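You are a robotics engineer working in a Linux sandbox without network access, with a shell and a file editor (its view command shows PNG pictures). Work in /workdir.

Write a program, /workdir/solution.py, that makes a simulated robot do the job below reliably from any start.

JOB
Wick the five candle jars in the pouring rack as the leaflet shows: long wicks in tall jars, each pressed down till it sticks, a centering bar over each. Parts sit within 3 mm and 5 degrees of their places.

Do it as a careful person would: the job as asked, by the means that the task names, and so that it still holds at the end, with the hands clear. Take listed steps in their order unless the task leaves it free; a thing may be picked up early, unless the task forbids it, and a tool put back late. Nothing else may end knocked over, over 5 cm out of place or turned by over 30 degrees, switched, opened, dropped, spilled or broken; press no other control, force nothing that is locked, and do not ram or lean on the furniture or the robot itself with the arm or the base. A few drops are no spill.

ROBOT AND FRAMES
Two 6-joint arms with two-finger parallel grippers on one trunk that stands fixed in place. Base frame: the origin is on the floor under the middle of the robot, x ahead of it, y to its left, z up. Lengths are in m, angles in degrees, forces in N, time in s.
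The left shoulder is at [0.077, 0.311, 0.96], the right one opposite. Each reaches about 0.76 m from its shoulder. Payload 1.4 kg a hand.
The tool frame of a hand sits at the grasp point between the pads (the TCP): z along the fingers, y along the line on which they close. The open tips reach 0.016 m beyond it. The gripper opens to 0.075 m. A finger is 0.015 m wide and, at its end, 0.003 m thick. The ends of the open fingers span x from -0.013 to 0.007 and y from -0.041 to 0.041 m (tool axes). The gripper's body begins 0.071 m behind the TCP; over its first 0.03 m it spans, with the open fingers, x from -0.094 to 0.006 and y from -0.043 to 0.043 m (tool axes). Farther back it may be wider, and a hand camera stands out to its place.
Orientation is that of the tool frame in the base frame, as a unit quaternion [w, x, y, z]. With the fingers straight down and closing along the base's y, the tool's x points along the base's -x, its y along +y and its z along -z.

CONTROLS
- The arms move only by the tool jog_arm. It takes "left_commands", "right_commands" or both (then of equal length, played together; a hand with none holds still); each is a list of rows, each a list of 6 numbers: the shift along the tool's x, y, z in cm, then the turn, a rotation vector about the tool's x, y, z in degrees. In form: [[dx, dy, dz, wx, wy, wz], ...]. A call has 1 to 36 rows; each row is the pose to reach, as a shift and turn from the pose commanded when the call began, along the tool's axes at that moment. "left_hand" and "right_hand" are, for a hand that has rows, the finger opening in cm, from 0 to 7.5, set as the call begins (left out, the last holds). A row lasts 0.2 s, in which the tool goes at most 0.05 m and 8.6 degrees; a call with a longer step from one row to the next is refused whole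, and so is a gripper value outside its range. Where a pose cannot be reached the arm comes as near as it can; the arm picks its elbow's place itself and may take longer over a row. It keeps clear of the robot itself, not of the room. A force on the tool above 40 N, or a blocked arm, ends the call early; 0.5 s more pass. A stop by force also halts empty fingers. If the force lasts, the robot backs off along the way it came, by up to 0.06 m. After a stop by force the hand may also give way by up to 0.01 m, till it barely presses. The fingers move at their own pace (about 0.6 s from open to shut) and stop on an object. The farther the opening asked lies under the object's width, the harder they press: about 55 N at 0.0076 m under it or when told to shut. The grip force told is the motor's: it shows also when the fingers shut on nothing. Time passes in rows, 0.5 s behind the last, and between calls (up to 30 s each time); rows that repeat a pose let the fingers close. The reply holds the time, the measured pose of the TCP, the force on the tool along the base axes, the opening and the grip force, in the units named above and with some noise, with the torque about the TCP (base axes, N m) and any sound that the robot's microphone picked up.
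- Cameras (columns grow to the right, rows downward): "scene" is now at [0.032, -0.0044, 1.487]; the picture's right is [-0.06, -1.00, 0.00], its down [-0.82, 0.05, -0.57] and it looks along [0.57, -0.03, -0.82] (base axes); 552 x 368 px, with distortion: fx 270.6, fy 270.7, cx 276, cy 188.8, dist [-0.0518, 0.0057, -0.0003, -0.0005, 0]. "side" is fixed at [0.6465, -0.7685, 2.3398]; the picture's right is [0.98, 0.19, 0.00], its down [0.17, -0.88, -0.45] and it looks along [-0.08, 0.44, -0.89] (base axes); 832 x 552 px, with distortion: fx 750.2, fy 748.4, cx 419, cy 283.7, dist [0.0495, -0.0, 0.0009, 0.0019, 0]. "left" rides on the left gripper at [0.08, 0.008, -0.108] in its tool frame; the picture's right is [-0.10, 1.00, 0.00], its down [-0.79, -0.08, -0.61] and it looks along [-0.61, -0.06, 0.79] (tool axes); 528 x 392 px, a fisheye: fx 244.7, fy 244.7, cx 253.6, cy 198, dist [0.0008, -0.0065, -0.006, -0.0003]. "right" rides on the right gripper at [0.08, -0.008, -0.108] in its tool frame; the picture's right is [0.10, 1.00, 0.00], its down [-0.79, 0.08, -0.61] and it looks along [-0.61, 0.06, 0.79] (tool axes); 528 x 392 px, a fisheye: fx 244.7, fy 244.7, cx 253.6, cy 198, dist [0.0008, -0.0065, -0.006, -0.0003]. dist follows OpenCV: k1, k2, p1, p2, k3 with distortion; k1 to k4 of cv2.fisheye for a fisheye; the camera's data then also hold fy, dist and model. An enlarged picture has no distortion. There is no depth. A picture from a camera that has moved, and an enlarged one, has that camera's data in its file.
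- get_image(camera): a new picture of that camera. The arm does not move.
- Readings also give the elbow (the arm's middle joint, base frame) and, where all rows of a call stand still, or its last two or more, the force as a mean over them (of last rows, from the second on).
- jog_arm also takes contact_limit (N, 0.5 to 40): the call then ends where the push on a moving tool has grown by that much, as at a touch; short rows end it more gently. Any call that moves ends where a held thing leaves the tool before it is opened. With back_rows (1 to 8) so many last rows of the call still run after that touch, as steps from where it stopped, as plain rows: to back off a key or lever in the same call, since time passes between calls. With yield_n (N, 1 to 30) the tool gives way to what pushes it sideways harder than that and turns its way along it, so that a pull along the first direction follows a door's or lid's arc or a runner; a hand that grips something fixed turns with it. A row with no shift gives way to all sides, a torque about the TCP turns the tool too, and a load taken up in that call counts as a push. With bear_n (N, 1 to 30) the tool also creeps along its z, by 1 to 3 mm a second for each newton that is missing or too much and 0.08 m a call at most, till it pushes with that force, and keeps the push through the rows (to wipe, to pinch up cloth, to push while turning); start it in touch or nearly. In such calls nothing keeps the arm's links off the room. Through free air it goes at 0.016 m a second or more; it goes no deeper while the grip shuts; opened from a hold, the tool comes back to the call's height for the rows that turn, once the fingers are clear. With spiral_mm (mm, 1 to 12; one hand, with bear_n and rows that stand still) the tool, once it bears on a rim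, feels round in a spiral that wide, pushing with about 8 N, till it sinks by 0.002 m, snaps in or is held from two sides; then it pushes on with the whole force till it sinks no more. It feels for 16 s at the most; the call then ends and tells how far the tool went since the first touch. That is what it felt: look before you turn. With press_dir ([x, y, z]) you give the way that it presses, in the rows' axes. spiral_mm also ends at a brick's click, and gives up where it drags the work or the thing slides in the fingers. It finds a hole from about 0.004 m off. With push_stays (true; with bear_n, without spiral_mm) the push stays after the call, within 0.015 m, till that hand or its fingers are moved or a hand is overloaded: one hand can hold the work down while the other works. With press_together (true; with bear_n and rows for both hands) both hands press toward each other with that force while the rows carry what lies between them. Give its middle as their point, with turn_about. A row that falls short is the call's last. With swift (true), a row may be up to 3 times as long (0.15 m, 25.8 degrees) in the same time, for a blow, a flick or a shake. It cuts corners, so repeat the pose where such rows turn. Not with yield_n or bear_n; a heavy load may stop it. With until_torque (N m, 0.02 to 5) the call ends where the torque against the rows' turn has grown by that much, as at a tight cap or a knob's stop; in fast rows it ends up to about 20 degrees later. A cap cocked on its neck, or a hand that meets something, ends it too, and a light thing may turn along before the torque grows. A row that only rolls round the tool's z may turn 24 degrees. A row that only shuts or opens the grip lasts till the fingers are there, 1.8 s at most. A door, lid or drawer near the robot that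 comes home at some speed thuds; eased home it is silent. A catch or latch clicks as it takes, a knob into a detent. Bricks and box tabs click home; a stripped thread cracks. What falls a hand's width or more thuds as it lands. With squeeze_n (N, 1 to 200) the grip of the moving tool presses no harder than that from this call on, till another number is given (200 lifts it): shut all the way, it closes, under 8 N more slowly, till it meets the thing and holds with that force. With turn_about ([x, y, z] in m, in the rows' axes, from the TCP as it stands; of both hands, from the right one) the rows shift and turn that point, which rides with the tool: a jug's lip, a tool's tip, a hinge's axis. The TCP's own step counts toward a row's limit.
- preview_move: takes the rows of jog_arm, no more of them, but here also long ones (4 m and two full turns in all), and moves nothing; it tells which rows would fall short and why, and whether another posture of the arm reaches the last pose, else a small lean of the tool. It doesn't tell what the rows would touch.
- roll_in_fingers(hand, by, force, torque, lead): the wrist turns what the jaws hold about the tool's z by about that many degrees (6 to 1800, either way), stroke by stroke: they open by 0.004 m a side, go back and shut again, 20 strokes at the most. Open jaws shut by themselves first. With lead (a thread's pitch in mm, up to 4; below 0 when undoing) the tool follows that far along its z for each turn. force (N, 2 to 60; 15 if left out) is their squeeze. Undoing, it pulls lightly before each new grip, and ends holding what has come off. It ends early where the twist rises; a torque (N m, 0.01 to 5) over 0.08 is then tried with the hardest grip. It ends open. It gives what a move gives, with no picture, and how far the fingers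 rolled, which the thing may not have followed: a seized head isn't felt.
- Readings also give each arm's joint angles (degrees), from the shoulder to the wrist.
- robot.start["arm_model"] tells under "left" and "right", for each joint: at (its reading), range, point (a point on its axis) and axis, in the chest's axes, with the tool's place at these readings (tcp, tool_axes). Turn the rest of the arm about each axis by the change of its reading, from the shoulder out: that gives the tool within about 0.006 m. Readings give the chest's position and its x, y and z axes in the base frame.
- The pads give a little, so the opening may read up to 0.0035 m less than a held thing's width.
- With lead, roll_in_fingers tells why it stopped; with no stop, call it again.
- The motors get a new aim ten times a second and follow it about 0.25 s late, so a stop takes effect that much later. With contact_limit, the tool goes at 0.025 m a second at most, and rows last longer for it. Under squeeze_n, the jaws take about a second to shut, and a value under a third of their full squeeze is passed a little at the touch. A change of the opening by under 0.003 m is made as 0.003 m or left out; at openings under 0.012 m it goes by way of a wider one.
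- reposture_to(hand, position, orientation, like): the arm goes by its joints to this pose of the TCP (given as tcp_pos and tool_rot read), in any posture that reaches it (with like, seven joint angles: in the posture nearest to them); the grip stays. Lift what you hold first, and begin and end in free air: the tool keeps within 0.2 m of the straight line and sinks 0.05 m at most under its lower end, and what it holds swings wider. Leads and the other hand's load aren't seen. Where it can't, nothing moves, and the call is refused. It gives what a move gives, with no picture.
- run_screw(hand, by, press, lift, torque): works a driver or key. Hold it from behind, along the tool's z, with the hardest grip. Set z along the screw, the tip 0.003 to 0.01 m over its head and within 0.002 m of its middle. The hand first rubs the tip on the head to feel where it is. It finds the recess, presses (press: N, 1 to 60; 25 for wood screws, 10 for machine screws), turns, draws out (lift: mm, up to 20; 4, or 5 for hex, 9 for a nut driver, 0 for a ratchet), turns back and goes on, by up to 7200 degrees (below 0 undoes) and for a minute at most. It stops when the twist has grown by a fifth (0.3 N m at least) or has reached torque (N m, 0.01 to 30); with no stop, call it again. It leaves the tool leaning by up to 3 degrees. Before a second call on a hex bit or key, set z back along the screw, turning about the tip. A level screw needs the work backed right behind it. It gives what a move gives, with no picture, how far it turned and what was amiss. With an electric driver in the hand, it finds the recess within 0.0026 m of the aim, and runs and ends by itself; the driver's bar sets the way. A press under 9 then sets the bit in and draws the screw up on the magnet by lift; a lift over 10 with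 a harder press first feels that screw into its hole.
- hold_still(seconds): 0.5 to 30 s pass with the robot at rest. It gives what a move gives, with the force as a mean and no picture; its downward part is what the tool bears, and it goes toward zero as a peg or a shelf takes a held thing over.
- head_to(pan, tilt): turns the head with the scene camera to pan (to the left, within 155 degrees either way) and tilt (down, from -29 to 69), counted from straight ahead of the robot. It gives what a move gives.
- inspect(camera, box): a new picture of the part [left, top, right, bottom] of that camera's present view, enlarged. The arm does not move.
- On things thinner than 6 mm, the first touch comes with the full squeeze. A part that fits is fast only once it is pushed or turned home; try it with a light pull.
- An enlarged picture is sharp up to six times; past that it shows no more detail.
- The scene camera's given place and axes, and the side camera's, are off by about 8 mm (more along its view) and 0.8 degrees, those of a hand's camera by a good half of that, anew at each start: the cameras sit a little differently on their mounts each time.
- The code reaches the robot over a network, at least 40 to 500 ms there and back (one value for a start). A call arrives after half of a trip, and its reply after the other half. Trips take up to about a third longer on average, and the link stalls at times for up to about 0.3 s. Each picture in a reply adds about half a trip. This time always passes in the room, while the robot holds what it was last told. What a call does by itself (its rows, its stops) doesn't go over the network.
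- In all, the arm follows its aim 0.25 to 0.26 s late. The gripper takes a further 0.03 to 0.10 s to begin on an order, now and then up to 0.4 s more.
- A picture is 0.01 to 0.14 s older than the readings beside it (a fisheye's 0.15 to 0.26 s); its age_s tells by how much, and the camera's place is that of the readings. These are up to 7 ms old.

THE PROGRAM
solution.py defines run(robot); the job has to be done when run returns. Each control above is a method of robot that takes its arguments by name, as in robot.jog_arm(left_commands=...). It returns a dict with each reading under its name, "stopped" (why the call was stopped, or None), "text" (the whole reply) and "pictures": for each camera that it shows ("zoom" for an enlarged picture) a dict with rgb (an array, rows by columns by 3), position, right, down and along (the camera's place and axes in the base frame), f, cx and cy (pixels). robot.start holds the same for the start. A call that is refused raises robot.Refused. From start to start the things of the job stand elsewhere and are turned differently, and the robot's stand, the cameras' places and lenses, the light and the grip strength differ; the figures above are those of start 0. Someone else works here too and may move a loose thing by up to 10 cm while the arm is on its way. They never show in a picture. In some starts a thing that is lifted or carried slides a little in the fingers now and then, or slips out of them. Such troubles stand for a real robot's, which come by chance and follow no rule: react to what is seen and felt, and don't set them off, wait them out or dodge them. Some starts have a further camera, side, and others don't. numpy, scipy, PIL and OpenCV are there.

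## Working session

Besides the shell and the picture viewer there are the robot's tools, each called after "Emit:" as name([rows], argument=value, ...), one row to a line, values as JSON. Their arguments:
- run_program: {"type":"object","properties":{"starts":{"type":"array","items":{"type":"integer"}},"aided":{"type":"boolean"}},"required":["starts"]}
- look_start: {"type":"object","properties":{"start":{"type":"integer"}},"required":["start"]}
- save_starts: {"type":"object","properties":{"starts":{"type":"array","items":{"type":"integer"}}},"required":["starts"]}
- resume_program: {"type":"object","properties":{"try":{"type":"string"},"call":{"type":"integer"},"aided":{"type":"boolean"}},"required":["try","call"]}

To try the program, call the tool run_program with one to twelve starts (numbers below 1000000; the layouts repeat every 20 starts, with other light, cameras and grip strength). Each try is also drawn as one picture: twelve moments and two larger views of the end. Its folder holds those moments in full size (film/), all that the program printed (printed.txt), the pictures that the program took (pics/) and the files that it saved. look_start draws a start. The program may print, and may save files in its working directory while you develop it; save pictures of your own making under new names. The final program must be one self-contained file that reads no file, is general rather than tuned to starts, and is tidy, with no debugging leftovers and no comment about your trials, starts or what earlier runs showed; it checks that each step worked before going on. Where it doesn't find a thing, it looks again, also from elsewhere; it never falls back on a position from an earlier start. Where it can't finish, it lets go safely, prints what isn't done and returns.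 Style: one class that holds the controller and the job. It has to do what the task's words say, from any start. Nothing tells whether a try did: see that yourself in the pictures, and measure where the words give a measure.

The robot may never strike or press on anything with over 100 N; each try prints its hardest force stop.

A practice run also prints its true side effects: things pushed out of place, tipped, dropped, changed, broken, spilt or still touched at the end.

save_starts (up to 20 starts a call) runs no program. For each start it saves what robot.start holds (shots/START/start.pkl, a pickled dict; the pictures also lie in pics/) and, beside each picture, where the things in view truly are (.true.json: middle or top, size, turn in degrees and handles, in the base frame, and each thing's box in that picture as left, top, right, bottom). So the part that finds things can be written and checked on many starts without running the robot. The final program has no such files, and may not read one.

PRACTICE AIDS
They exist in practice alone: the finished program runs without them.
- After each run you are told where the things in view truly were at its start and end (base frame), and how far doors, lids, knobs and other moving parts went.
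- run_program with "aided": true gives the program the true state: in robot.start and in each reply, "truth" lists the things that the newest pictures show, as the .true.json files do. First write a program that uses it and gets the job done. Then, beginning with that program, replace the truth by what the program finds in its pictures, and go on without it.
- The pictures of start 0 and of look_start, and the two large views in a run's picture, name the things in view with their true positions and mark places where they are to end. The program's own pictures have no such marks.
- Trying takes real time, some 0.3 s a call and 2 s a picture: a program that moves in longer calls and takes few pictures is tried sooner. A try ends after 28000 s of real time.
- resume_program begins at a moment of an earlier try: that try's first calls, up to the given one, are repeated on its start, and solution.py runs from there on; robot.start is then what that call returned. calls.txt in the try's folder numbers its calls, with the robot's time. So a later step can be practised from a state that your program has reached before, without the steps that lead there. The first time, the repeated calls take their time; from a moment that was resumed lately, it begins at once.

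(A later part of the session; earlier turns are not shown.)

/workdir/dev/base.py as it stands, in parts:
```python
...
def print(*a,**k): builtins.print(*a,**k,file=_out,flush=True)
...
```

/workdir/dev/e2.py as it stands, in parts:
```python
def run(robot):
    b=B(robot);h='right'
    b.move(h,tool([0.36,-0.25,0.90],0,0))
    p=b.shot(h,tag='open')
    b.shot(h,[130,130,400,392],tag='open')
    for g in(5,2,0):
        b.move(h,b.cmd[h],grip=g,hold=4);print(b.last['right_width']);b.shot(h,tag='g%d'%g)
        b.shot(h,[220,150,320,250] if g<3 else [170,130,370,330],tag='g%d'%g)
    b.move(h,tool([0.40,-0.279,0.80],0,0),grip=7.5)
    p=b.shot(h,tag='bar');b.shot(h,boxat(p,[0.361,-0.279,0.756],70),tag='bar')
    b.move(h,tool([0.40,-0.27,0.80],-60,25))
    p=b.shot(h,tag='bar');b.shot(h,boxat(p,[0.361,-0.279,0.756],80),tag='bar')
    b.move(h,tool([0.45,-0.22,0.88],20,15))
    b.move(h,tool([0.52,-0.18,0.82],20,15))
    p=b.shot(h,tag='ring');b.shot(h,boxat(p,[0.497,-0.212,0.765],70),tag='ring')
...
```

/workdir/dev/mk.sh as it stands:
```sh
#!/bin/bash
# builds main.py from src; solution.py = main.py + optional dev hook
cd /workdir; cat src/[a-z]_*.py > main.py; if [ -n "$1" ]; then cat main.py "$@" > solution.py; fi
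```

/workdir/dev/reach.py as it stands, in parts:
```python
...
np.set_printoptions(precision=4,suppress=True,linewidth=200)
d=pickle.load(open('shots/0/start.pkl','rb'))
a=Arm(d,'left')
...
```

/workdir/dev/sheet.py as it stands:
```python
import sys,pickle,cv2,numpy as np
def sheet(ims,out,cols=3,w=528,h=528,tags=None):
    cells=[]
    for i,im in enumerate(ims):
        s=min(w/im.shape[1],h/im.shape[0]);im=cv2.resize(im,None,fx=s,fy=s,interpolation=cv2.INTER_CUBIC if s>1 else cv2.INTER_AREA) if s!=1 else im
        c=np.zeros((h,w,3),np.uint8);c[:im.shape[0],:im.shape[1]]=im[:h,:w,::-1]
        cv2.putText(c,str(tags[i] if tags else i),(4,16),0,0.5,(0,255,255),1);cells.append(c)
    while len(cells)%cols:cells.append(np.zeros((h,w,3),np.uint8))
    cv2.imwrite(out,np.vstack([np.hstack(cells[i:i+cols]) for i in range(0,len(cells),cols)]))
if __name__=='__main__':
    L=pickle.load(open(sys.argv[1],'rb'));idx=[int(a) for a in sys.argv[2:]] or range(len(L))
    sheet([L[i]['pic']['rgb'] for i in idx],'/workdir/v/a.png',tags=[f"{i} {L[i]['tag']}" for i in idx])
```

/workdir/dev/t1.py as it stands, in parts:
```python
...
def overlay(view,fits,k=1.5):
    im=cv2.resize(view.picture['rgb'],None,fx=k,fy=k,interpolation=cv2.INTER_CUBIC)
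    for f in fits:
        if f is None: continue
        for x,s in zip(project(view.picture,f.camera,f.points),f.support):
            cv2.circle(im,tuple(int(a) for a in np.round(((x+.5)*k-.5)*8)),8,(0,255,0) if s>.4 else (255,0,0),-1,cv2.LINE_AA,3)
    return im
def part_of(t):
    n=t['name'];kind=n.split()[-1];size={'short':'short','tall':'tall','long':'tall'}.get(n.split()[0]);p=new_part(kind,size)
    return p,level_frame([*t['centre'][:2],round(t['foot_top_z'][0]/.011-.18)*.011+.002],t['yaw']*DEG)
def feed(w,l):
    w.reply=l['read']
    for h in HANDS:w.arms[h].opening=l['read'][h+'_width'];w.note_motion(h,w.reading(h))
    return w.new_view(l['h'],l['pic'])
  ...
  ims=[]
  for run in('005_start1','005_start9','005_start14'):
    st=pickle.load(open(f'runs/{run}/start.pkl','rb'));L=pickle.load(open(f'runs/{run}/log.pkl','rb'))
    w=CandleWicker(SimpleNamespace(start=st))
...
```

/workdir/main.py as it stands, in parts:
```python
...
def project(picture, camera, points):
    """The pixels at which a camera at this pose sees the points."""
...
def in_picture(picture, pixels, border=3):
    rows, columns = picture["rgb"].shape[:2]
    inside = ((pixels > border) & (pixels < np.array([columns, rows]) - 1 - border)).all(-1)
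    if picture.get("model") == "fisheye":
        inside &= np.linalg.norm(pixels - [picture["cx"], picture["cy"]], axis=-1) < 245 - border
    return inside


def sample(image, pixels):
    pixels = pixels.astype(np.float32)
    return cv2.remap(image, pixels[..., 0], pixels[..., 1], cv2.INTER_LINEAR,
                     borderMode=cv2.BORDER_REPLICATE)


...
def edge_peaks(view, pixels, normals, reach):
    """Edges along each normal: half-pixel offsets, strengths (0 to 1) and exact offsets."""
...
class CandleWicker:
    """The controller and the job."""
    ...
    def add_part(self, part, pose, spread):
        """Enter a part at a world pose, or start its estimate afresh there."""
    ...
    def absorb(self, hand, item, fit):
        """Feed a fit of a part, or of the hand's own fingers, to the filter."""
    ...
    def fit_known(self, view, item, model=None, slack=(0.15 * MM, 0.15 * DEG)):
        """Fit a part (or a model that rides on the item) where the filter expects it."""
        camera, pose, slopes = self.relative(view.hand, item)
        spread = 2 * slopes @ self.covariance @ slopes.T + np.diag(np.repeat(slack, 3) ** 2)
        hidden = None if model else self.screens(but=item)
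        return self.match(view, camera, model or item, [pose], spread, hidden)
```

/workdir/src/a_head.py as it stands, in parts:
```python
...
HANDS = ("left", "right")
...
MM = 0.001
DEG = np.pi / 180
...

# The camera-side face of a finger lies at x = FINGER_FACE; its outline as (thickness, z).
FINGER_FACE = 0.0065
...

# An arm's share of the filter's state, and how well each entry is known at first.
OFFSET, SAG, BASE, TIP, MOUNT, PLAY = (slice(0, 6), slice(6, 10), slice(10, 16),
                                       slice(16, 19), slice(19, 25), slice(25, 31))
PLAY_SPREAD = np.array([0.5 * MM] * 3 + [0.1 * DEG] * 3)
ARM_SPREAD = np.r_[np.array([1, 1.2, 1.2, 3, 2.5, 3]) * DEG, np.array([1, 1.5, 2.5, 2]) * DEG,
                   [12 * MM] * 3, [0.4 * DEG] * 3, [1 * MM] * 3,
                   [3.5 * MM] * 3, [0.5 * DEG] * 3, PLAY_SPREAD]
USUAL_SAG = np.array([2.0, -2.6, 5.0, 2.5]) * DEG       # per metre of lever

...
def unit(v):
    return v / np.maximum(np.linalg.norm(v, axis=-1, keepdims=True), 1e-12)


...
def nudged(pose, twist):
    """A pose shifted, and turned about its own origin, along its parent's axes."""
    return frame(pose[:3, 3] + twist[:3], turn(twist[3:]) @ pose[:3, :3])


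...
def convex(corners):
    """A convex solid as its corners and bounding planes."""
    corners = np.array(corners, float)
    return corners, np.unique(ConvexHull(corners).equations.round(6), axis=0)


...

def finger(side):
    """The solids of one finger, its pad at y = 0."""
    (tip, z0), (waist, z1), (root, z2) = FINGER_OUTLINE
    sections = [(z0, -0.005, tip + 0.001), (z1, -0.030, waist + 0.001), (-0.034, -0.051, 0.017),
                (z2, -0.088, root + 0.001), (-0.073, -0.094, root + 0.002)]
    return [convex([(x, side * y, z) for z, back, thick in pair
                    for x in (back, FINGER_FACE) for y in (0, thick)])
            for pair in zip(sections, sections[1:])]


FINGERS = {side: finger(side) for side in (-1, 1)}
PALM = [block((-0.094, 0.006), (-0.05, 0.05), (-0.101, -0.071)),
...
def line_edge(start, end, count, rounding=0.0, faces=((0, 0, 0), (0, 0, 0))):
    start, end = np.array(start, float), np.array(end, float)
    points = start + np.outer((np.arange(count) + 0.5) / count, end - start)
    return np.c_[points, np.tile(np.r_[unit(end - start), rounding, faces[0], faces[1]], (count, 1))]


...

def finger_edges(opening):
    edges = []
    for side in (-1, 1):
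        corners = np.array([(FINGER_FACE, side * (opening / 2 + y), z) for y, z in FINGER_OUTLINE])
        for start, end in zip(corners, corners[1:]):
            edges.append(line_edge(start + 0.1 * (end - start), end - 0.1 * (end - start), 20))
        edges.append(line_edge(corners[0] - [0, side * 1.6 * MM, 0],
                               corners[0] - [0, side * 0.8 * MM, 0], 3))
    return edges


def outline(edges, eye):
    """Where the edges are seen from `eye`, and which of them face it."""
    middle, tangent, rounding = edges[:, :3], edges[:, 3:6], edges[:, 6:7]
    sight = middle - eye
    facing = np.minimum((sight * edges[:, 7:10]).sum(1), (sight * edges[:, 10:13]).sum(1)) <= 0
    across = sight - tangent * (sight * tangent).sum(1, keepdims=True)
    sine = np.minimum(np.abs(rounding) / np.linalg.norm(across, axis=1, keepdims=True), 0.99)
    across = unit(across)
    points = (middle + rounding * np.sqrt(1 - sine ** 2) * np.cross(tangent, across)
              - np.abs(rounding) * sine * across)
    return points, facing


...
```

View /workdir/v/a.png

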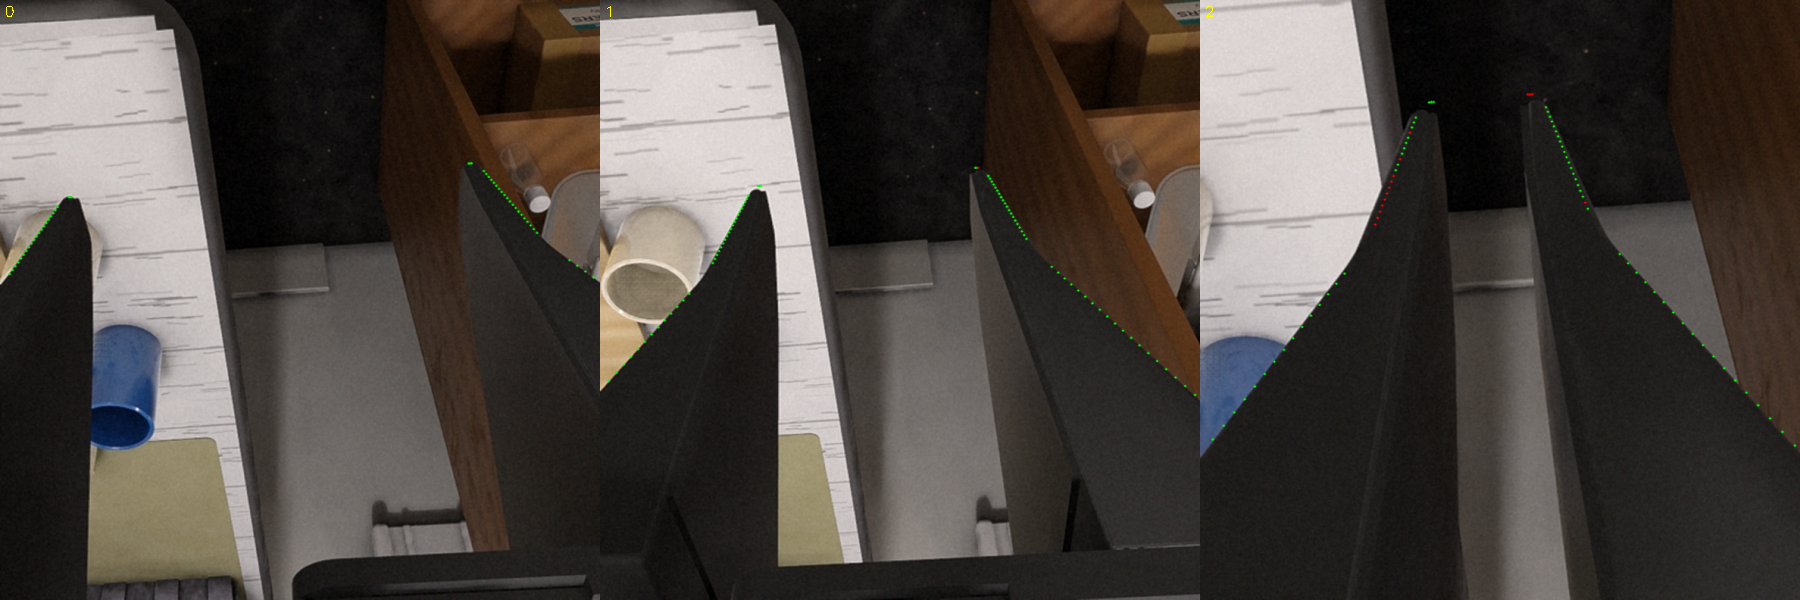

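```bash
cd /workdir && export OMP_NUM_THREADS=1 && python3 - <<'E'
import pickle,sys,numpy as np,cv2;sys.path[:0]=['dev','.']
from sheet import sheet
L=pickle.load(open('runs/004_start0/log.pkl','rb'));M=pickle.load(open('runs/005_start9/log.pkl','rb'))
ims=[L[i]['pic']['rgb'] for i in(1,3,5,7)]+[M[i]['pic']['rgb'] for i in(48,49)]
ims=[(np.clip(cv2.GaussianBlur(im.astype(np.float32),(0,0),.7)/110,0,1)**.7*255).astype(np.uint8) for im in ims]
sheet(ims,'v/a.png',3,640,640)
E
```

```text
(no output)
```

View /workdir/v/a.png

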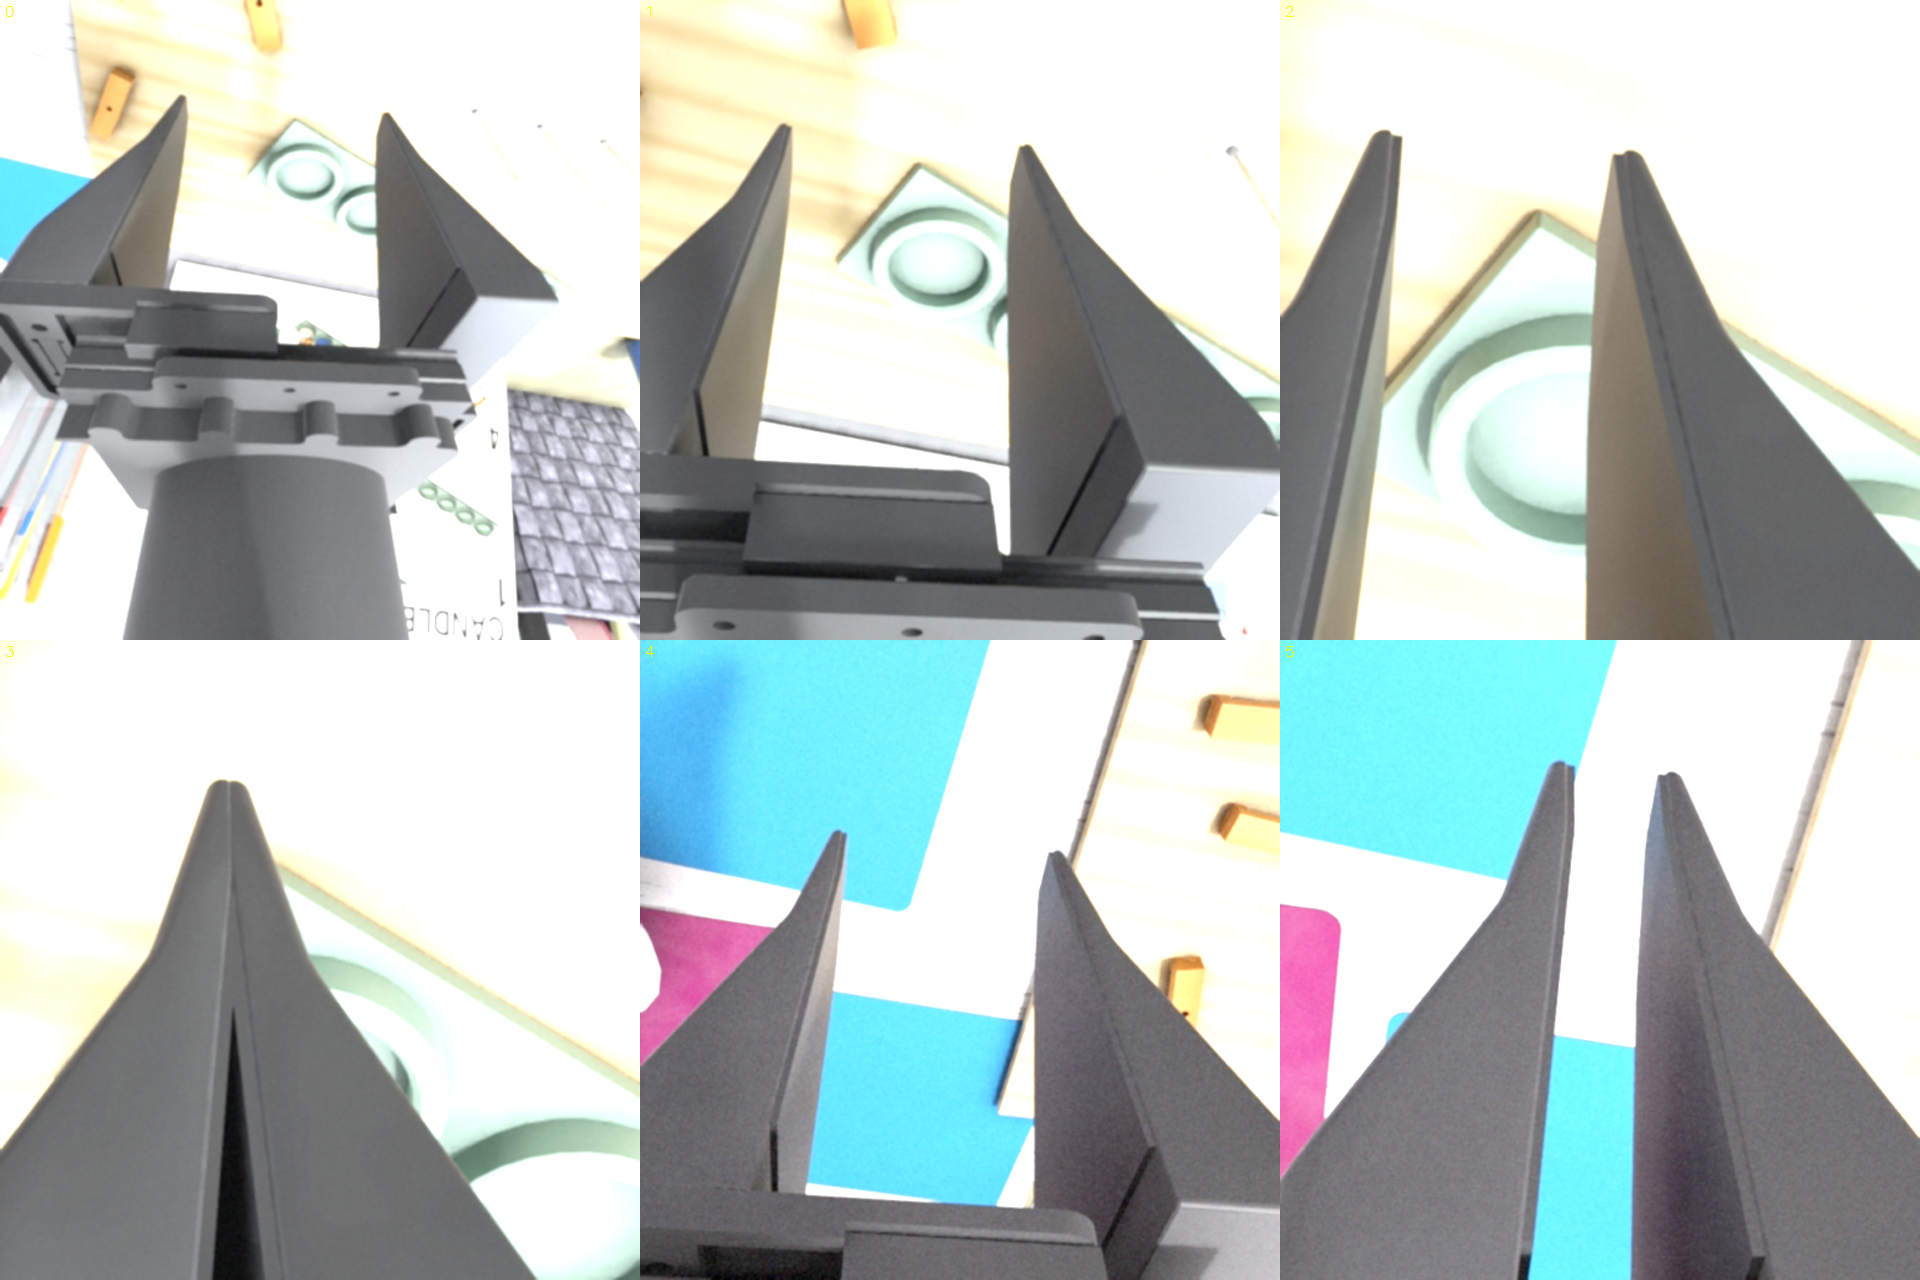

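```bash
cd /workdir && export OMP_NUM_THREADS=1 && sed -i 's/np.array(\[1, 1.5, 2.5, 2\]) \* DEG/np.array([1, 1.2, 2.0, 4]) * DEG/; s/USUAL_SAG = np.array(\[2.0, -2.6, 5.0, 2.5\])/USUAL_SAG = np.array([2.4, -1.6, 6.3, 9.0])/' src/a_head.py && dev/mk.sh && cat > dev/f5.py <<'E'
import sys;sys.path[:0]=['dev','.']
from t1 import *
inst=[]
for run in('005_start1','005_start9','005_start14'):
    st=pickle.load(open(f'runs/{run}/start.pkl','rb'));L=pickle.load(open(f'runs/{run}/log.pkl','rb'))
    w=CandleWicker(SimpleNamespace(start=st))
    for t in st['truth']:
        if t['tilt']==0:p,T=part_of(t);w.add_part(p,T,[MM,MM,.1*MM,.3*DEG,.3*DEG,.5*DEG])
    rack=[p for p in w.parts if p.kind=='rack'][0];fv={h:[] for h in HANDS}
    for l in L:
        v=feed(w,l)
        if l['tag']=='finger':fv[l['h']].append((v,l['read'][l['h']+'_width']))
        if l['tag']=='calz':
            f=w.fit_known(v,rack)
            if f.quality>.5:w.absorb(l['h'],rack,f)
    for h in HANDS:
        a=w.arms[h];x=w.state[a.states];i=a.states[MOUNT];C=w.covariance[np.ix_(i,i)]
        print(x[:10]/DEG,x[10:13]/MM,x[13:16]/DEG,x[TIP]/MM,'\n   ',x[MOUNT]*np.repeat([1000,57.3],3),np.sqrt(np.diag(C))*np.repeat([1000,57.3],3))
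        inst.append((a.mount,x[MOUNT].copy(),C,fv[h]))
pickle.dump(inst,open('dev/fing.pkl','wb'))
E
python3 dev/f5.py
```

```text
[ 0.1  -1.19  0.08 -3.12 -1.51  1.07  2.92 -3.05  5.17  6.72] [-14.3    3.83  -3.61] [ 0.18 -0.08  0.06] [-0.21 -0.18  0.21] 
    [-2.54 -2.16  2.54  0.04  0.84 -0.01] [1.02 1.37 1.18 0.06 0.08 0.47]
[ 0.11 -0.95  0.66  2.14  1.8   0.11  2.05 -1.66  5.67  7.93] [ 9.83  4.82 -3.39] [-0.06 -0.17  0.06] [ 0.28 -0.06 -0.02] 
    [ 3.49 -0.74 -0.19 -0.32  0.35 -0.03] [1.02 1.39 1.18 0.05 0.05 0.47]
[ 0.35 -1.23  0.79  2.54  2.36 -4.82  2.31 -1.88  5.21  6.56] [11.03 -8.75 -7.58] [ 0.06 -0.23 -0.19] [ 0.63  0.01 -0.48] 
    [ 7.69  0.18 -5.82  0.2   0.46  0.19] [1.   1.41 1.19 0.06 0.08 0.47]
[ 0.58 -0.61  1.05  0.5   2.31 -2.11  2.42 -2.19  7.26  6.87] [6.91 4.59 0.19] [-0.01 -0.48  0.12] [ 0.37 -0.38 -0.38] 
    [ 4.56 -4.65 -4.61  0.03  0.17  0.24] [1.05 1.39 1.16 0.06 0.08 0.47]
[-0.3  -0.74  0.94 -3.68 -1.68 -0.97  1.92 -1.99  4.23  6.8 ] [-10.87   3.43   0.59] [ 0.24 -0.17  0.07] [ 0.32 -0.04 -0.08] 
    [ 3.88 -0.47 -1.02  0.06 -0.07  0.03] [1.02 1.41 1.19 0.07 0.07 0.47]
[-0.03 -0.89  0.62 -2.05  0.21  0.07  2.06 -1.39  5.5   5.66] [-6.76  1.64 -0.18] [-0.13 -0.13 -0.01] [-0.13  0.36  0.05] 
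    [-1.56  4.46  0.62 -0.47 -0.1  -0.15] [1.04 1.36 1.17 0.06 0.07 0.47]
```

```bash
cd /workdir && export OMP_NUM_THREADS=1 && sed -i 's/np.array(\[1, 1.2, 2.0, 4\]) \* DEG/np.array([0.8, 1.0, 1.6, 2]) * DEG/; s/USUAL_SAG = np.array(\[2.4, -1.6, 6.3, 9.0\])/USUAL_SAG = np.array([2.3, -2.0, 5.5, 6.5])/' src/a_head.py && dev/mk.sh && cat > dev/f6.py <<'E'
import sys;sys.path[:0]=['dev','.']
from t1 import *
from scipy.optimize import least_squares
inst=pickle.load(open('dev/fing.pkl','rb'))
L=pickle.load(open('runs/004_start0/log.pkl','rb'));st=pickle.load(open('shots/0/start.pkl','rb'));w=CandleWicker(SimpleNamespace(start=st))
inst.append((w.arms['right'].mount,np.zeros(6),np.diag(ARM_SPREAD[MOUNT]**2),[(feed(w,L[i]),L[i]['read']['right_width']) for i in(1,3,5)]))
# shape in mm
s0=np.array([4,2.0, 5,6.2,-11.5, 6.5,22,  -4,-0.5, -9,-0.5,8, -40,1, 4.5],float)
def segs(s,op,eye):
    A=np.array([[s[0],s[1],15],s[2:5],[s[5],s[6],-49]]);B=np.array([[s[7],s[8],15.5],s[9:12],[s[12],s[13],-30]]);out=[]
    for side in(-1,1):
        f=lambda P:np.c_[P[:,0]*MM,side*(op/2+P[:,1]*MM),P[:,2]*MM]
        a=f(A);b=f(B);t=f(np.array([[s[14],.6,16],[s[14],1.4,16]]))
        out+=[(a[0],a[1],16),(a[1],a[2],24),(t[0],t[1],3)]
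        if side*(side*op/2-eye[1])>.008: out+=[(b[0],b[1],5),(b[1],b[2],16)]
    return out
def pts(s,op,eye):
    E=np.vstack([line_edge(a+.08*(b-a),b-.08*(b-a),n) for a,b,n in segs(s,op,eye)]);return E[:,:3],E[:,3:6]
x=np.r_[s0,np.concatenate([i[1] for i in inst])*np.tile(np.repeat([1000,57.3],3),len(inst))]
cam=lambda x,k:nudged(inst[k][0],x[len(s0)+6*k:][:6]/np.repeat([1000,57.3],3))
def px(x,k,v,op):
    P,T=pts(x,op,inst[k][0][:3,3]);c=cam(x,k);u=project(v.picture,c,P);a=project(v.picture,c,P+1e-4*T)-u;return u,unit(a[:,::-1]*[1,-1])
for it,reach in enumerate([30,20,14,9,6,4,3,3]):
    obs=[]
    for k,I in enumerate(inst):
        for v,op in I[3]:
            u,n=px(x,k,v,op);off,strg,ex=edge_peaks(v,u,n,reach)
            line=u[:,None]+off[:,None]*n[:,None];g=lambda d:sample(v.image,line+d*n[:,None]).mean(2)
            con=np.abs(g(2)-g(-2))*(strg>.3)*(np.minimum(g(2),g(-2))<np.log(20+85))*np.exp(-.5*(off/reach)**2)
            j=con.argmax(1);ok=(con.max(1)>.3)&in_picture(v.picture,u)
            obs.append((k,v,op,u+ex[np.arange(len(u)),j][:,None]*n,n,ok))
    def res(x):
        r=[]
        for k,v,op,t,n,ok in obs:
            e=((px(x,k,v,op)[0]-t)*n).sum(1)[ok]/(reach/6);r.append(np.sign(e)*np.sqrt(np.log1p(e*e))*.7)
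        for k,I in enumerate(inst): r.append(np.linalg.solve(np.linalg.cholesky(I[2]),x[len(s0)+6*k:][:6]/np.repeat([1000,57.3],3)-I[1]))
        r.append((x[:len(s0)]-s0)/8)
        return np.concatenate(r)
    x=least_squares(res,x,max_nfev=12).x;print(reach,x[:len(s0)])
print(x[len(s0):].reshape(-1,6));ims=[]
for k,v,op,t,n,ok in obs:
    u=px(x,k,v,op)[0];e=((u-t)*n).sum(1);print(k,op,ok.sum(),round(e[ok].std(),2),round(np.median(abs(e[ok])),2))
    if k in(3,6):
        im=cv2.resize(v.picture['rgb'],None,fx=2,fy=2,interpolation=cv2.INTER_CUBIC)
        for a,o in zip(u,ok):cv2.circle(im,tuple(int(b) for b in np.round(((a+.5)*2-.5)*8)),12,(0,255,0) if o else (255,0,0),-1,cv2.LINE_AA,3)
        ims.append(im)
sheet(ims,'v/a.png',3,640,640)
E
python3 dev/f6.py
```

```text
30 [  5.23   2.8    5.82   7.63 -13.5    5.63  22.53  -3.31   0.34 -11.82  -0.14   6.74 -44.11   1.55   4.17]
20 [  5.44   2.77   5.7    7.71 -13.66   5.57  22.54  -3.28   0.14 -13.83  -0.13   4.55 -44.35   1.71   4.07]
14 [  5.45   2.77   5.69   7.71 -13.59   5.59  22.54  -3.25   0.08 -15.55  -0.06   2.48 -44.5    1.77   4.09]
9 [  5.44   2.78   5.68   7.71 -13.53   5.61  22.54  -3.2    0.03 -16.85   0.01   0.97 -44.74   1.83   4.11]
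6 [  5.43   2.8    5.68   7.7  -13.47   5.63  22.55  -3.31   0.02 -17.45   0.04   0.35 -44.82   1.84   4.14]
4 [  5.43   2.82   5.7    7.7  -13.38   5.68  22.55  -3.44   0.02 -17.7    0.05   0.14 -44.98   1.86   4.19]
3 [  5.43   2.84   5.7    7.69 -13.29   5.72  22.56  -3.56   0.01 -17.84   0.06   0.08 -45.11   1.88   4.25]
3 [  5.44   2.83   5.71   7.69 -13.29   5.73  22.55  -3.61   0.03 -17.85   0.06   0.05 -45.12   1.88   4.25]
[[-3.05 -3.01  3.12  0.12  0.78 -0.05]
 [ 3.58 -0.64 -0.7  -0.32  0.34  0.19]
 [ 9.06 -0.5  -4.15  0.17  0.48  0.12]
 [ 3.91 -5.91 -5.22  0.15  0.1  -0.33]
 [ 3.36 -0.25 -0.61  0.06  0.06 -0.43]
 [-1.36  4.91  0.96 -0.52 -0.08  0.06]
 [ 1.45 -1.88 -0.16 -0.36 -0.1  -0.28]]
0 0.0752 46 0.23 0.18
0 0.04 82 0.37 0.19
0 0.01 86 0.4 0.21
1 0.0752 90 0.27 0.2
1 0.04 115 0.15 0.11
1 0.01 99 0.32 0.13
2 0.075 78 0.4 0.2
2 0.04 119 0.19 0.11
2 0.01 100 0.21 0.06
3 0.075 69 0.22 0.16
3 0.04 112 0.26 0.16
3 0.01 101 0.38 0.11
4 0.075 61 0.21 0.08
4 0.04 121 0.48 0.1
4 0.01 99 0.19 0.13
5 0.075 77 0.3 0.2
5 0.04 90 0.4 0.14
5 0.01 91 0.2 0.07
6 0.075 127 0.35 0.29
6 0.0501 116 0.33 0.23
6 0.0199 65 0.61 0.31
```

View /workdir/v/a.png

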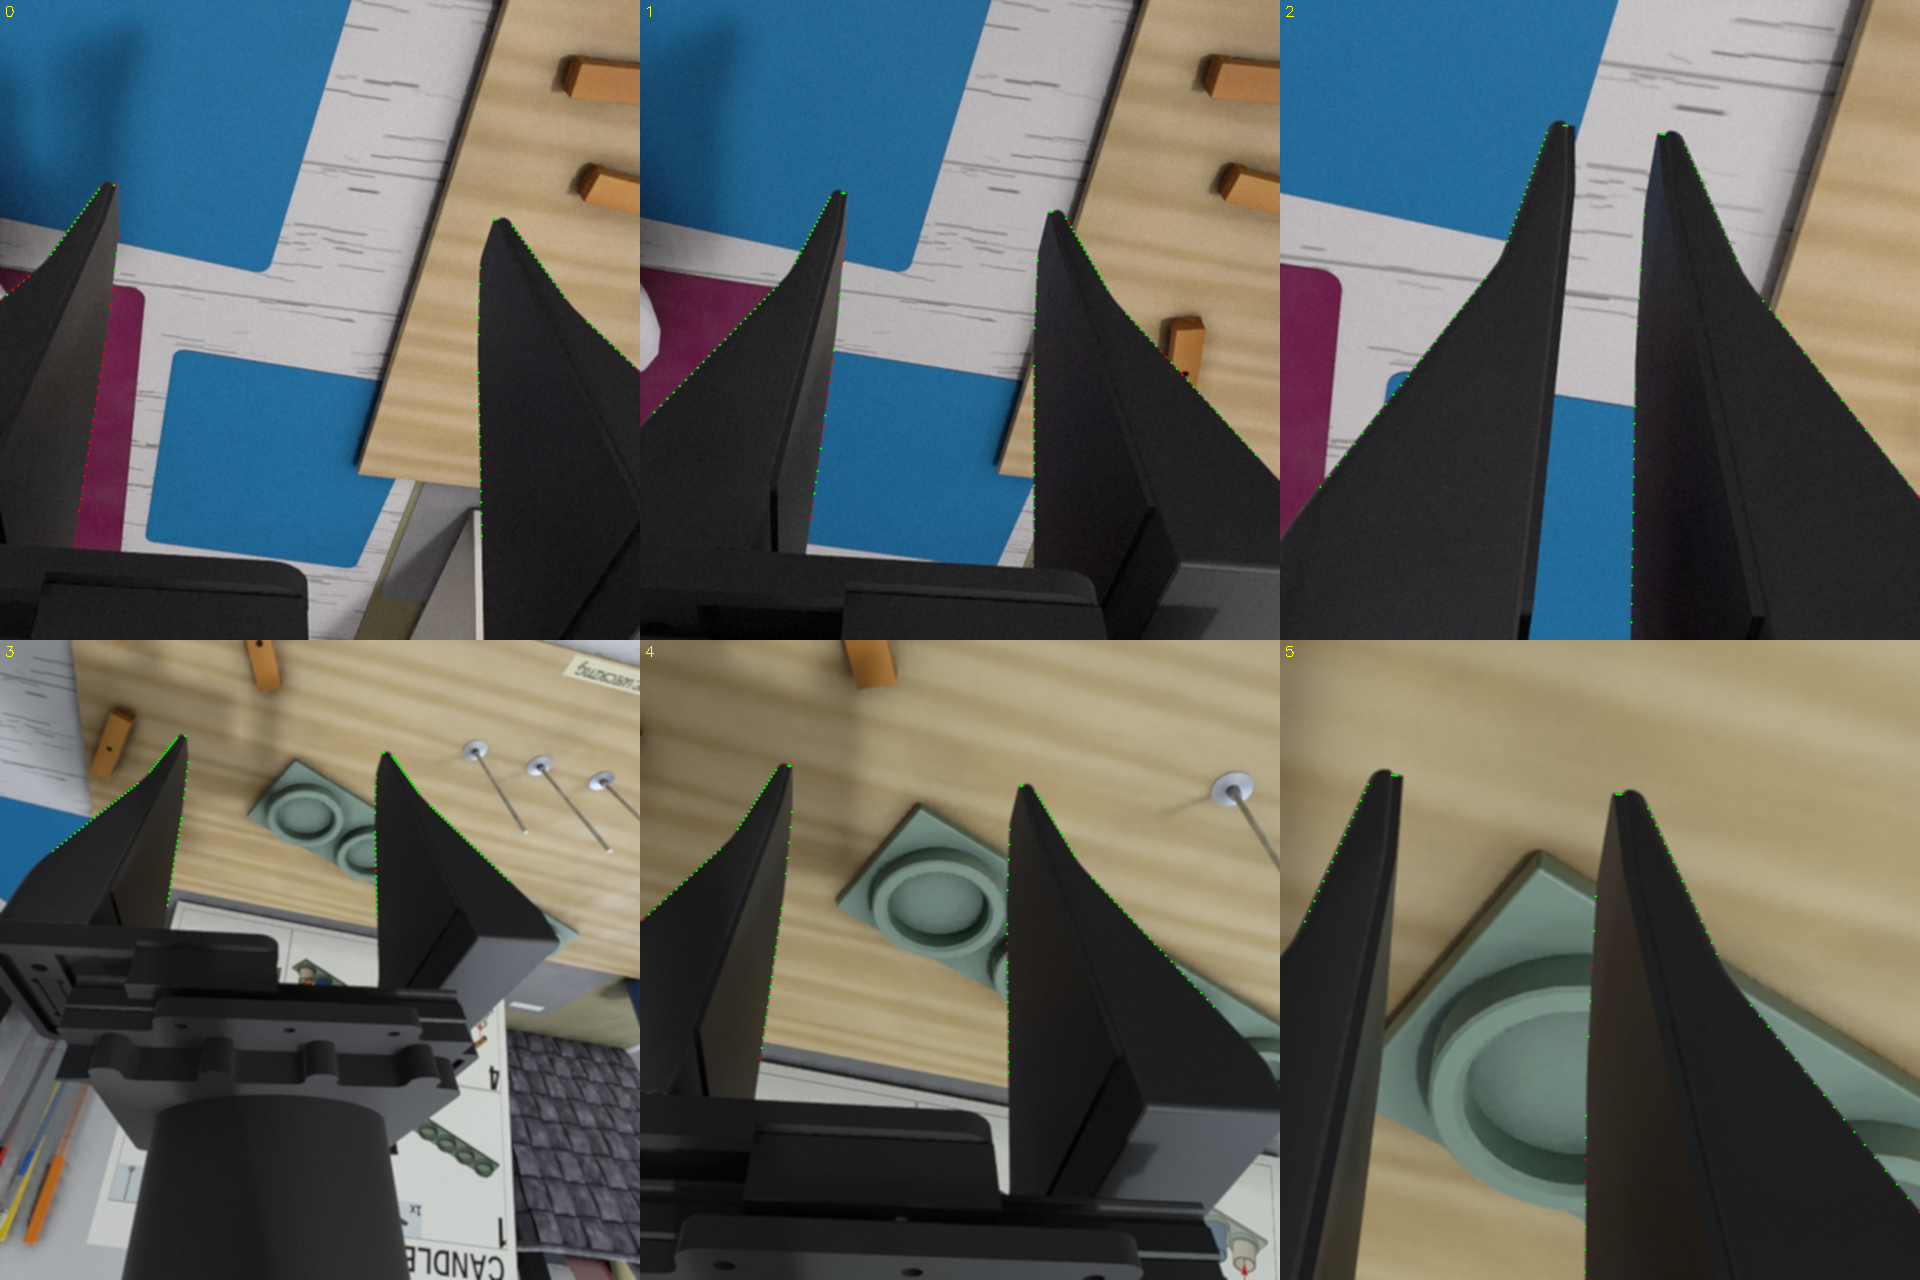

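```bash
cd /workdir && export OMP_NUM_THREADS=1 && python3 - <<'E'
import re
s=open('src/a_head.py').read()
a=s.index('# The camera-side face of a finger');b=s.index("# An arm's share")
s=s[:a]+'''# A finger in the tool frame, its pad at y = 0: the edges that its hand's camera sees, and
# sections (z, x of its back, thickness) from the tip to the root.
FINGER_OUTER_EDGE = np.array([(5.44, 2.83, 15), (5.71, 7.69, -13.3), (5.73, 22.55, -49)]) * MM
FINGER_BACK_EDGE = np.array([(-17.85, 0.06, 0), (-45.1, 1.88, -30)]) * MM
FINGER_TIP_EDGE = np.array([(4.25, 0.6, 16), (4.25, 1.4, 16)]) * MM
FINGER_SECTIONS = np.array([(16.3, -4, 3), (-13.3, -31, 8), (-34, -51, 17), (-49, -88, 23),
                            (-73, -94, 24)]) * MM

'''+s[b:]
a=s.index('def finger(side)');b=s.index('FINGERS =')
s=s[:a]+'''def finger(side):
    return [convex([(x, side * y, z) for z, back, thickness in pair
                    for x in (back, 0.006) for y in (0, thickness)])
            for pair in zip(FINGER_SECTIONS, FINGER_SECTIONS[1:])]


'''+s[b:]
a=s.index('def finger_edges');b=s.index('def outline')
s=s[:a]+'''def finger_edges(opening):
    edges = []
    for side in (-1, 1):
        for line, count in ((FINGER_OUTER_EDGE, 20), (FINGER_BACK_EDGE, 16), (FINGER_TIP_EDGE, 3)):
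            line = (line + [0, opening / 2, 0]) * [1, side, 1]
            edges += [line_edge(start + 0.08 * (end - start), end - 0.08 * (end - start), count)
                      for start, end in zip(line, line[1:])]
    return edges


'''+s[b:]
s=s.replace('[3.5 * MM] * 3, [0.5 * DEG] * 3, PLAY','[4.5 * MM] * 3, [0.5 * DEG] * 3, PLAY').replace('[0.4 * DEG] * 3, [1 * MM] * 3','[0.3 * DEG] * 3, [0.6 * MM] * 3')
open('src/a_head.py','w').write(s)
E
dev/mk.sh; cat > dev/t2.py <<'E'
import sys;sys.path[:0]=['dev','.']
from t1 import *
L=pickle.load(open('runs/004_start0/log.pkl','rb'));st=pickle.load(open('shots/0/start.pkl','rb'));w=CandleWicker(SimpleNamespace(start=st))
print([(i,l['tag'],l['h'],l['box']) for i,l in enumerate(L)][17:])
import json;tr=json.load(open('shots/0/pics/000_side.true.json'));tr=tr if isinstance(tr,list) else tr['things']
for t in tr:
    p,T=part_of(t)
    if t['tilt']==0:w.add_part(p,T,[MM,MM,.3*MM,.3*DEG,.3*DEG,.5*DEG])
ims=[];keep=[]
for i,l in enumerate(L):
    if l['h']=='scene' or i>18:continue
    v=feed(w,l)
    if i in(1,3):
        f=w.fit_known(v,l['h'],SimpleNamespace(kind='fingers',edges=np.vstack(finger_edges(l['read'][l['h']+'_width']))));w.absorb(l['h'],l['h'],f);print('fing',f.quality,f.strain)
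    fits=[]
    for p in w.parts:
        if i>=17 and p.kind!='jar':continue
        f=w.fit_known(v,p)
        if f is None or f.share<.3:continue
        print(i,p.name,round(f.quality,2),round(f.strain,1),round(f.share,2));fits.append(f)
        if f.quality>.5 and f.strain<30:w.absorb(l['h'],p,f)
        if l['box'] and i>8:keep.append((i,p.kind,p.size,v,f))
    if i in(9,11,13,15,16,18):ims.append(overlay(v,fits,2))
sheet(ims,'v/a.png',3,660,660);pickle.dump(keep,open('dev/close.pkl','wb'))
E
python3 dev/t2.py
```

```text
[(17, 'jar', 'left', None), (18, 'jar', 'left', [179, 46, 309, 176]), (19, 'hand', 'left', None), (20, 'hand', 'left', [160, 164, 380, 384]), (21, 'hand', 'scene', [240, 90, 400, 250]), (22, 'hand', 'side', [300, 230, 440, 370]), (23, 'tall', 'left', None), (24, 'tall', 'left', [192, 5, 322, 135])]
0 rack 0.67 2.9 0.33
0 short jar 0.7 5.1 0.36
0 bar 0.71 4.9 1.0
0 short jar 0.46 5.1 0.88
0 bar 0.69 2.1 1.0
0 bar 0.73 1.3 1.0
0 short jar 0.57 8.9 1.0
0 bar 0.65 7.1 1.0
0 short wick 0.58 6.3 1.0
0 tall wick 0.72 5.0 1.0
0 short wick 0.61 0.9 1.0
0 tall wick 0.76 9.8 1.0
0 short wick 0.64 1.0 1.0
fing 0.916254 0.6248458708686548
1 rack 0.78 1.8 0.33
1 bar 0.69 2.2 0.39
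1 bar 0.67 2.2 1.0
1 tall wick 0.74 6.0 1.0
1 tall wick 0.73 1.8 1.0
1 short wick 0.76 0.8 0.7
2 rack 0.57 8.2 0.43
2 bar 0.65 1.5 1.0
2 short jar 0.47 2.5 0.89
2 bar 0.64 5.4 1.0
2 bar 0.75 1.9 1.0
2 short jar 0.58 3.0 1.0
2 bar 0.69 7.5 1.0
2 short wick 0.52 1.1 1.0
2 tall wick 0.72 3.1 1.0
2 short wick 0.6 0.3 1.0
2 tall wick 0.78 2.7 1.0
2 short wick 0.69 3.2 1.0
fing 0.87684095 2.6463255885318326
3 tall wick 0.72 5.9 0.7
4 rack 0.58 4.9 0.64
4 bar 0.7 2.0 0.95
4 bar 0.63 3.8 1.0
4 short jar 0.49 3.1 0.9
4 bar 0.68 2.3 1.0
4 bar 0.76 1.3 1.0
4 short jar 0.56 4.5 1.0
4 bar 0.7 7.2 1.0
4 short wick 0.51 0.6 1.0
4 tall wick 0.72 3.0 1.0
4 short wick 0.6 1.7 1.0
4 tall wick 0.77 2.2 1.0
4 short wick 0.66 2.5 1.0
6 rack 0.57 2.5 0.71
6 short jar 0.55 2.8 0.36
6 bar 0.68 2.7 1.0
6 bar 0.62 0.8 1.0
6 short jar 0.47 2.6 0.89
6 bar 0.65 0.7 1.0
6 bar 0.75 1.3 1.0
6 short jar 0.57 3.9 1.0
6 bar 0.67 4.2 1.0
6 short wick 0.53 0.8 1.0
6 tall wick 0.78 3.8 1.0
6 short wick 0.62 1.7 1.0
6 tall wick 0.79 0.5 1.0
6 short wick 0.7 4.3 1.0
8 rack 0.59 7.5 0.46
8 bar 0.69 10.8 1.0
8 bar 0.64 2.1 0.78
8 bar 0.6 11.8 1.0
8 tall wick 0.78 11.5 0.77
8 tall wick 0.78 2.8 1.0
8 short wick 0.75 7.3 0.59
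9 bar 0.86 5.4 1.0
10 rack 0.66 5.4 0.32
10 bar 0.7 8.0 1.0
10 bar 0.61 6.2 1.0
10 bar 0.61 3.3 0.99
11 bar 0.76 5.2 1.0
11 bar 0.7 1.0 0.98
12 rack 0.71 8.1 0.53
12 short jar 0.51 26.6 1.0
12 bar 0.73 13.4 1.0
12 short jar 0.5 6.4 0.56
12 short jar 0.61 4.1 1.0
12 tall wick 0.64 17.5 0.57
12 short wick 0.76 35.0 0.36
12 tall wick 0.74 12.2 0.77
12 short wick 0.69 32.2 0.5
14 rack 0.54 3.8 0.86
14 short jar 0.6 3.8 0.78
14 bar 0.6 1.5 1.0
14 short jar 0.56 13.1 0.78
14 bar 0.58 7.1 1.0
14 short wick 0.59 4.6 1.0
14 tall wick 0.71 9.1 0.74
14 short wick 0.63 3.3 1.0
14 tall wick 0.68 6.4 1.0
14 short wick 0.69 2.6 1.0
15 rack 0.58 3.5 0.4
15 tall wick 0.72 10.0 0.75
15 tall wick 0.82 4.1 1.0
16 tall wick 0.86 4.2 0.6
17 short jar 0.7 2.1 1.0
17 short jar 0.74 73.7 1.0
18 short jar 0.54 56.5 1.0
```

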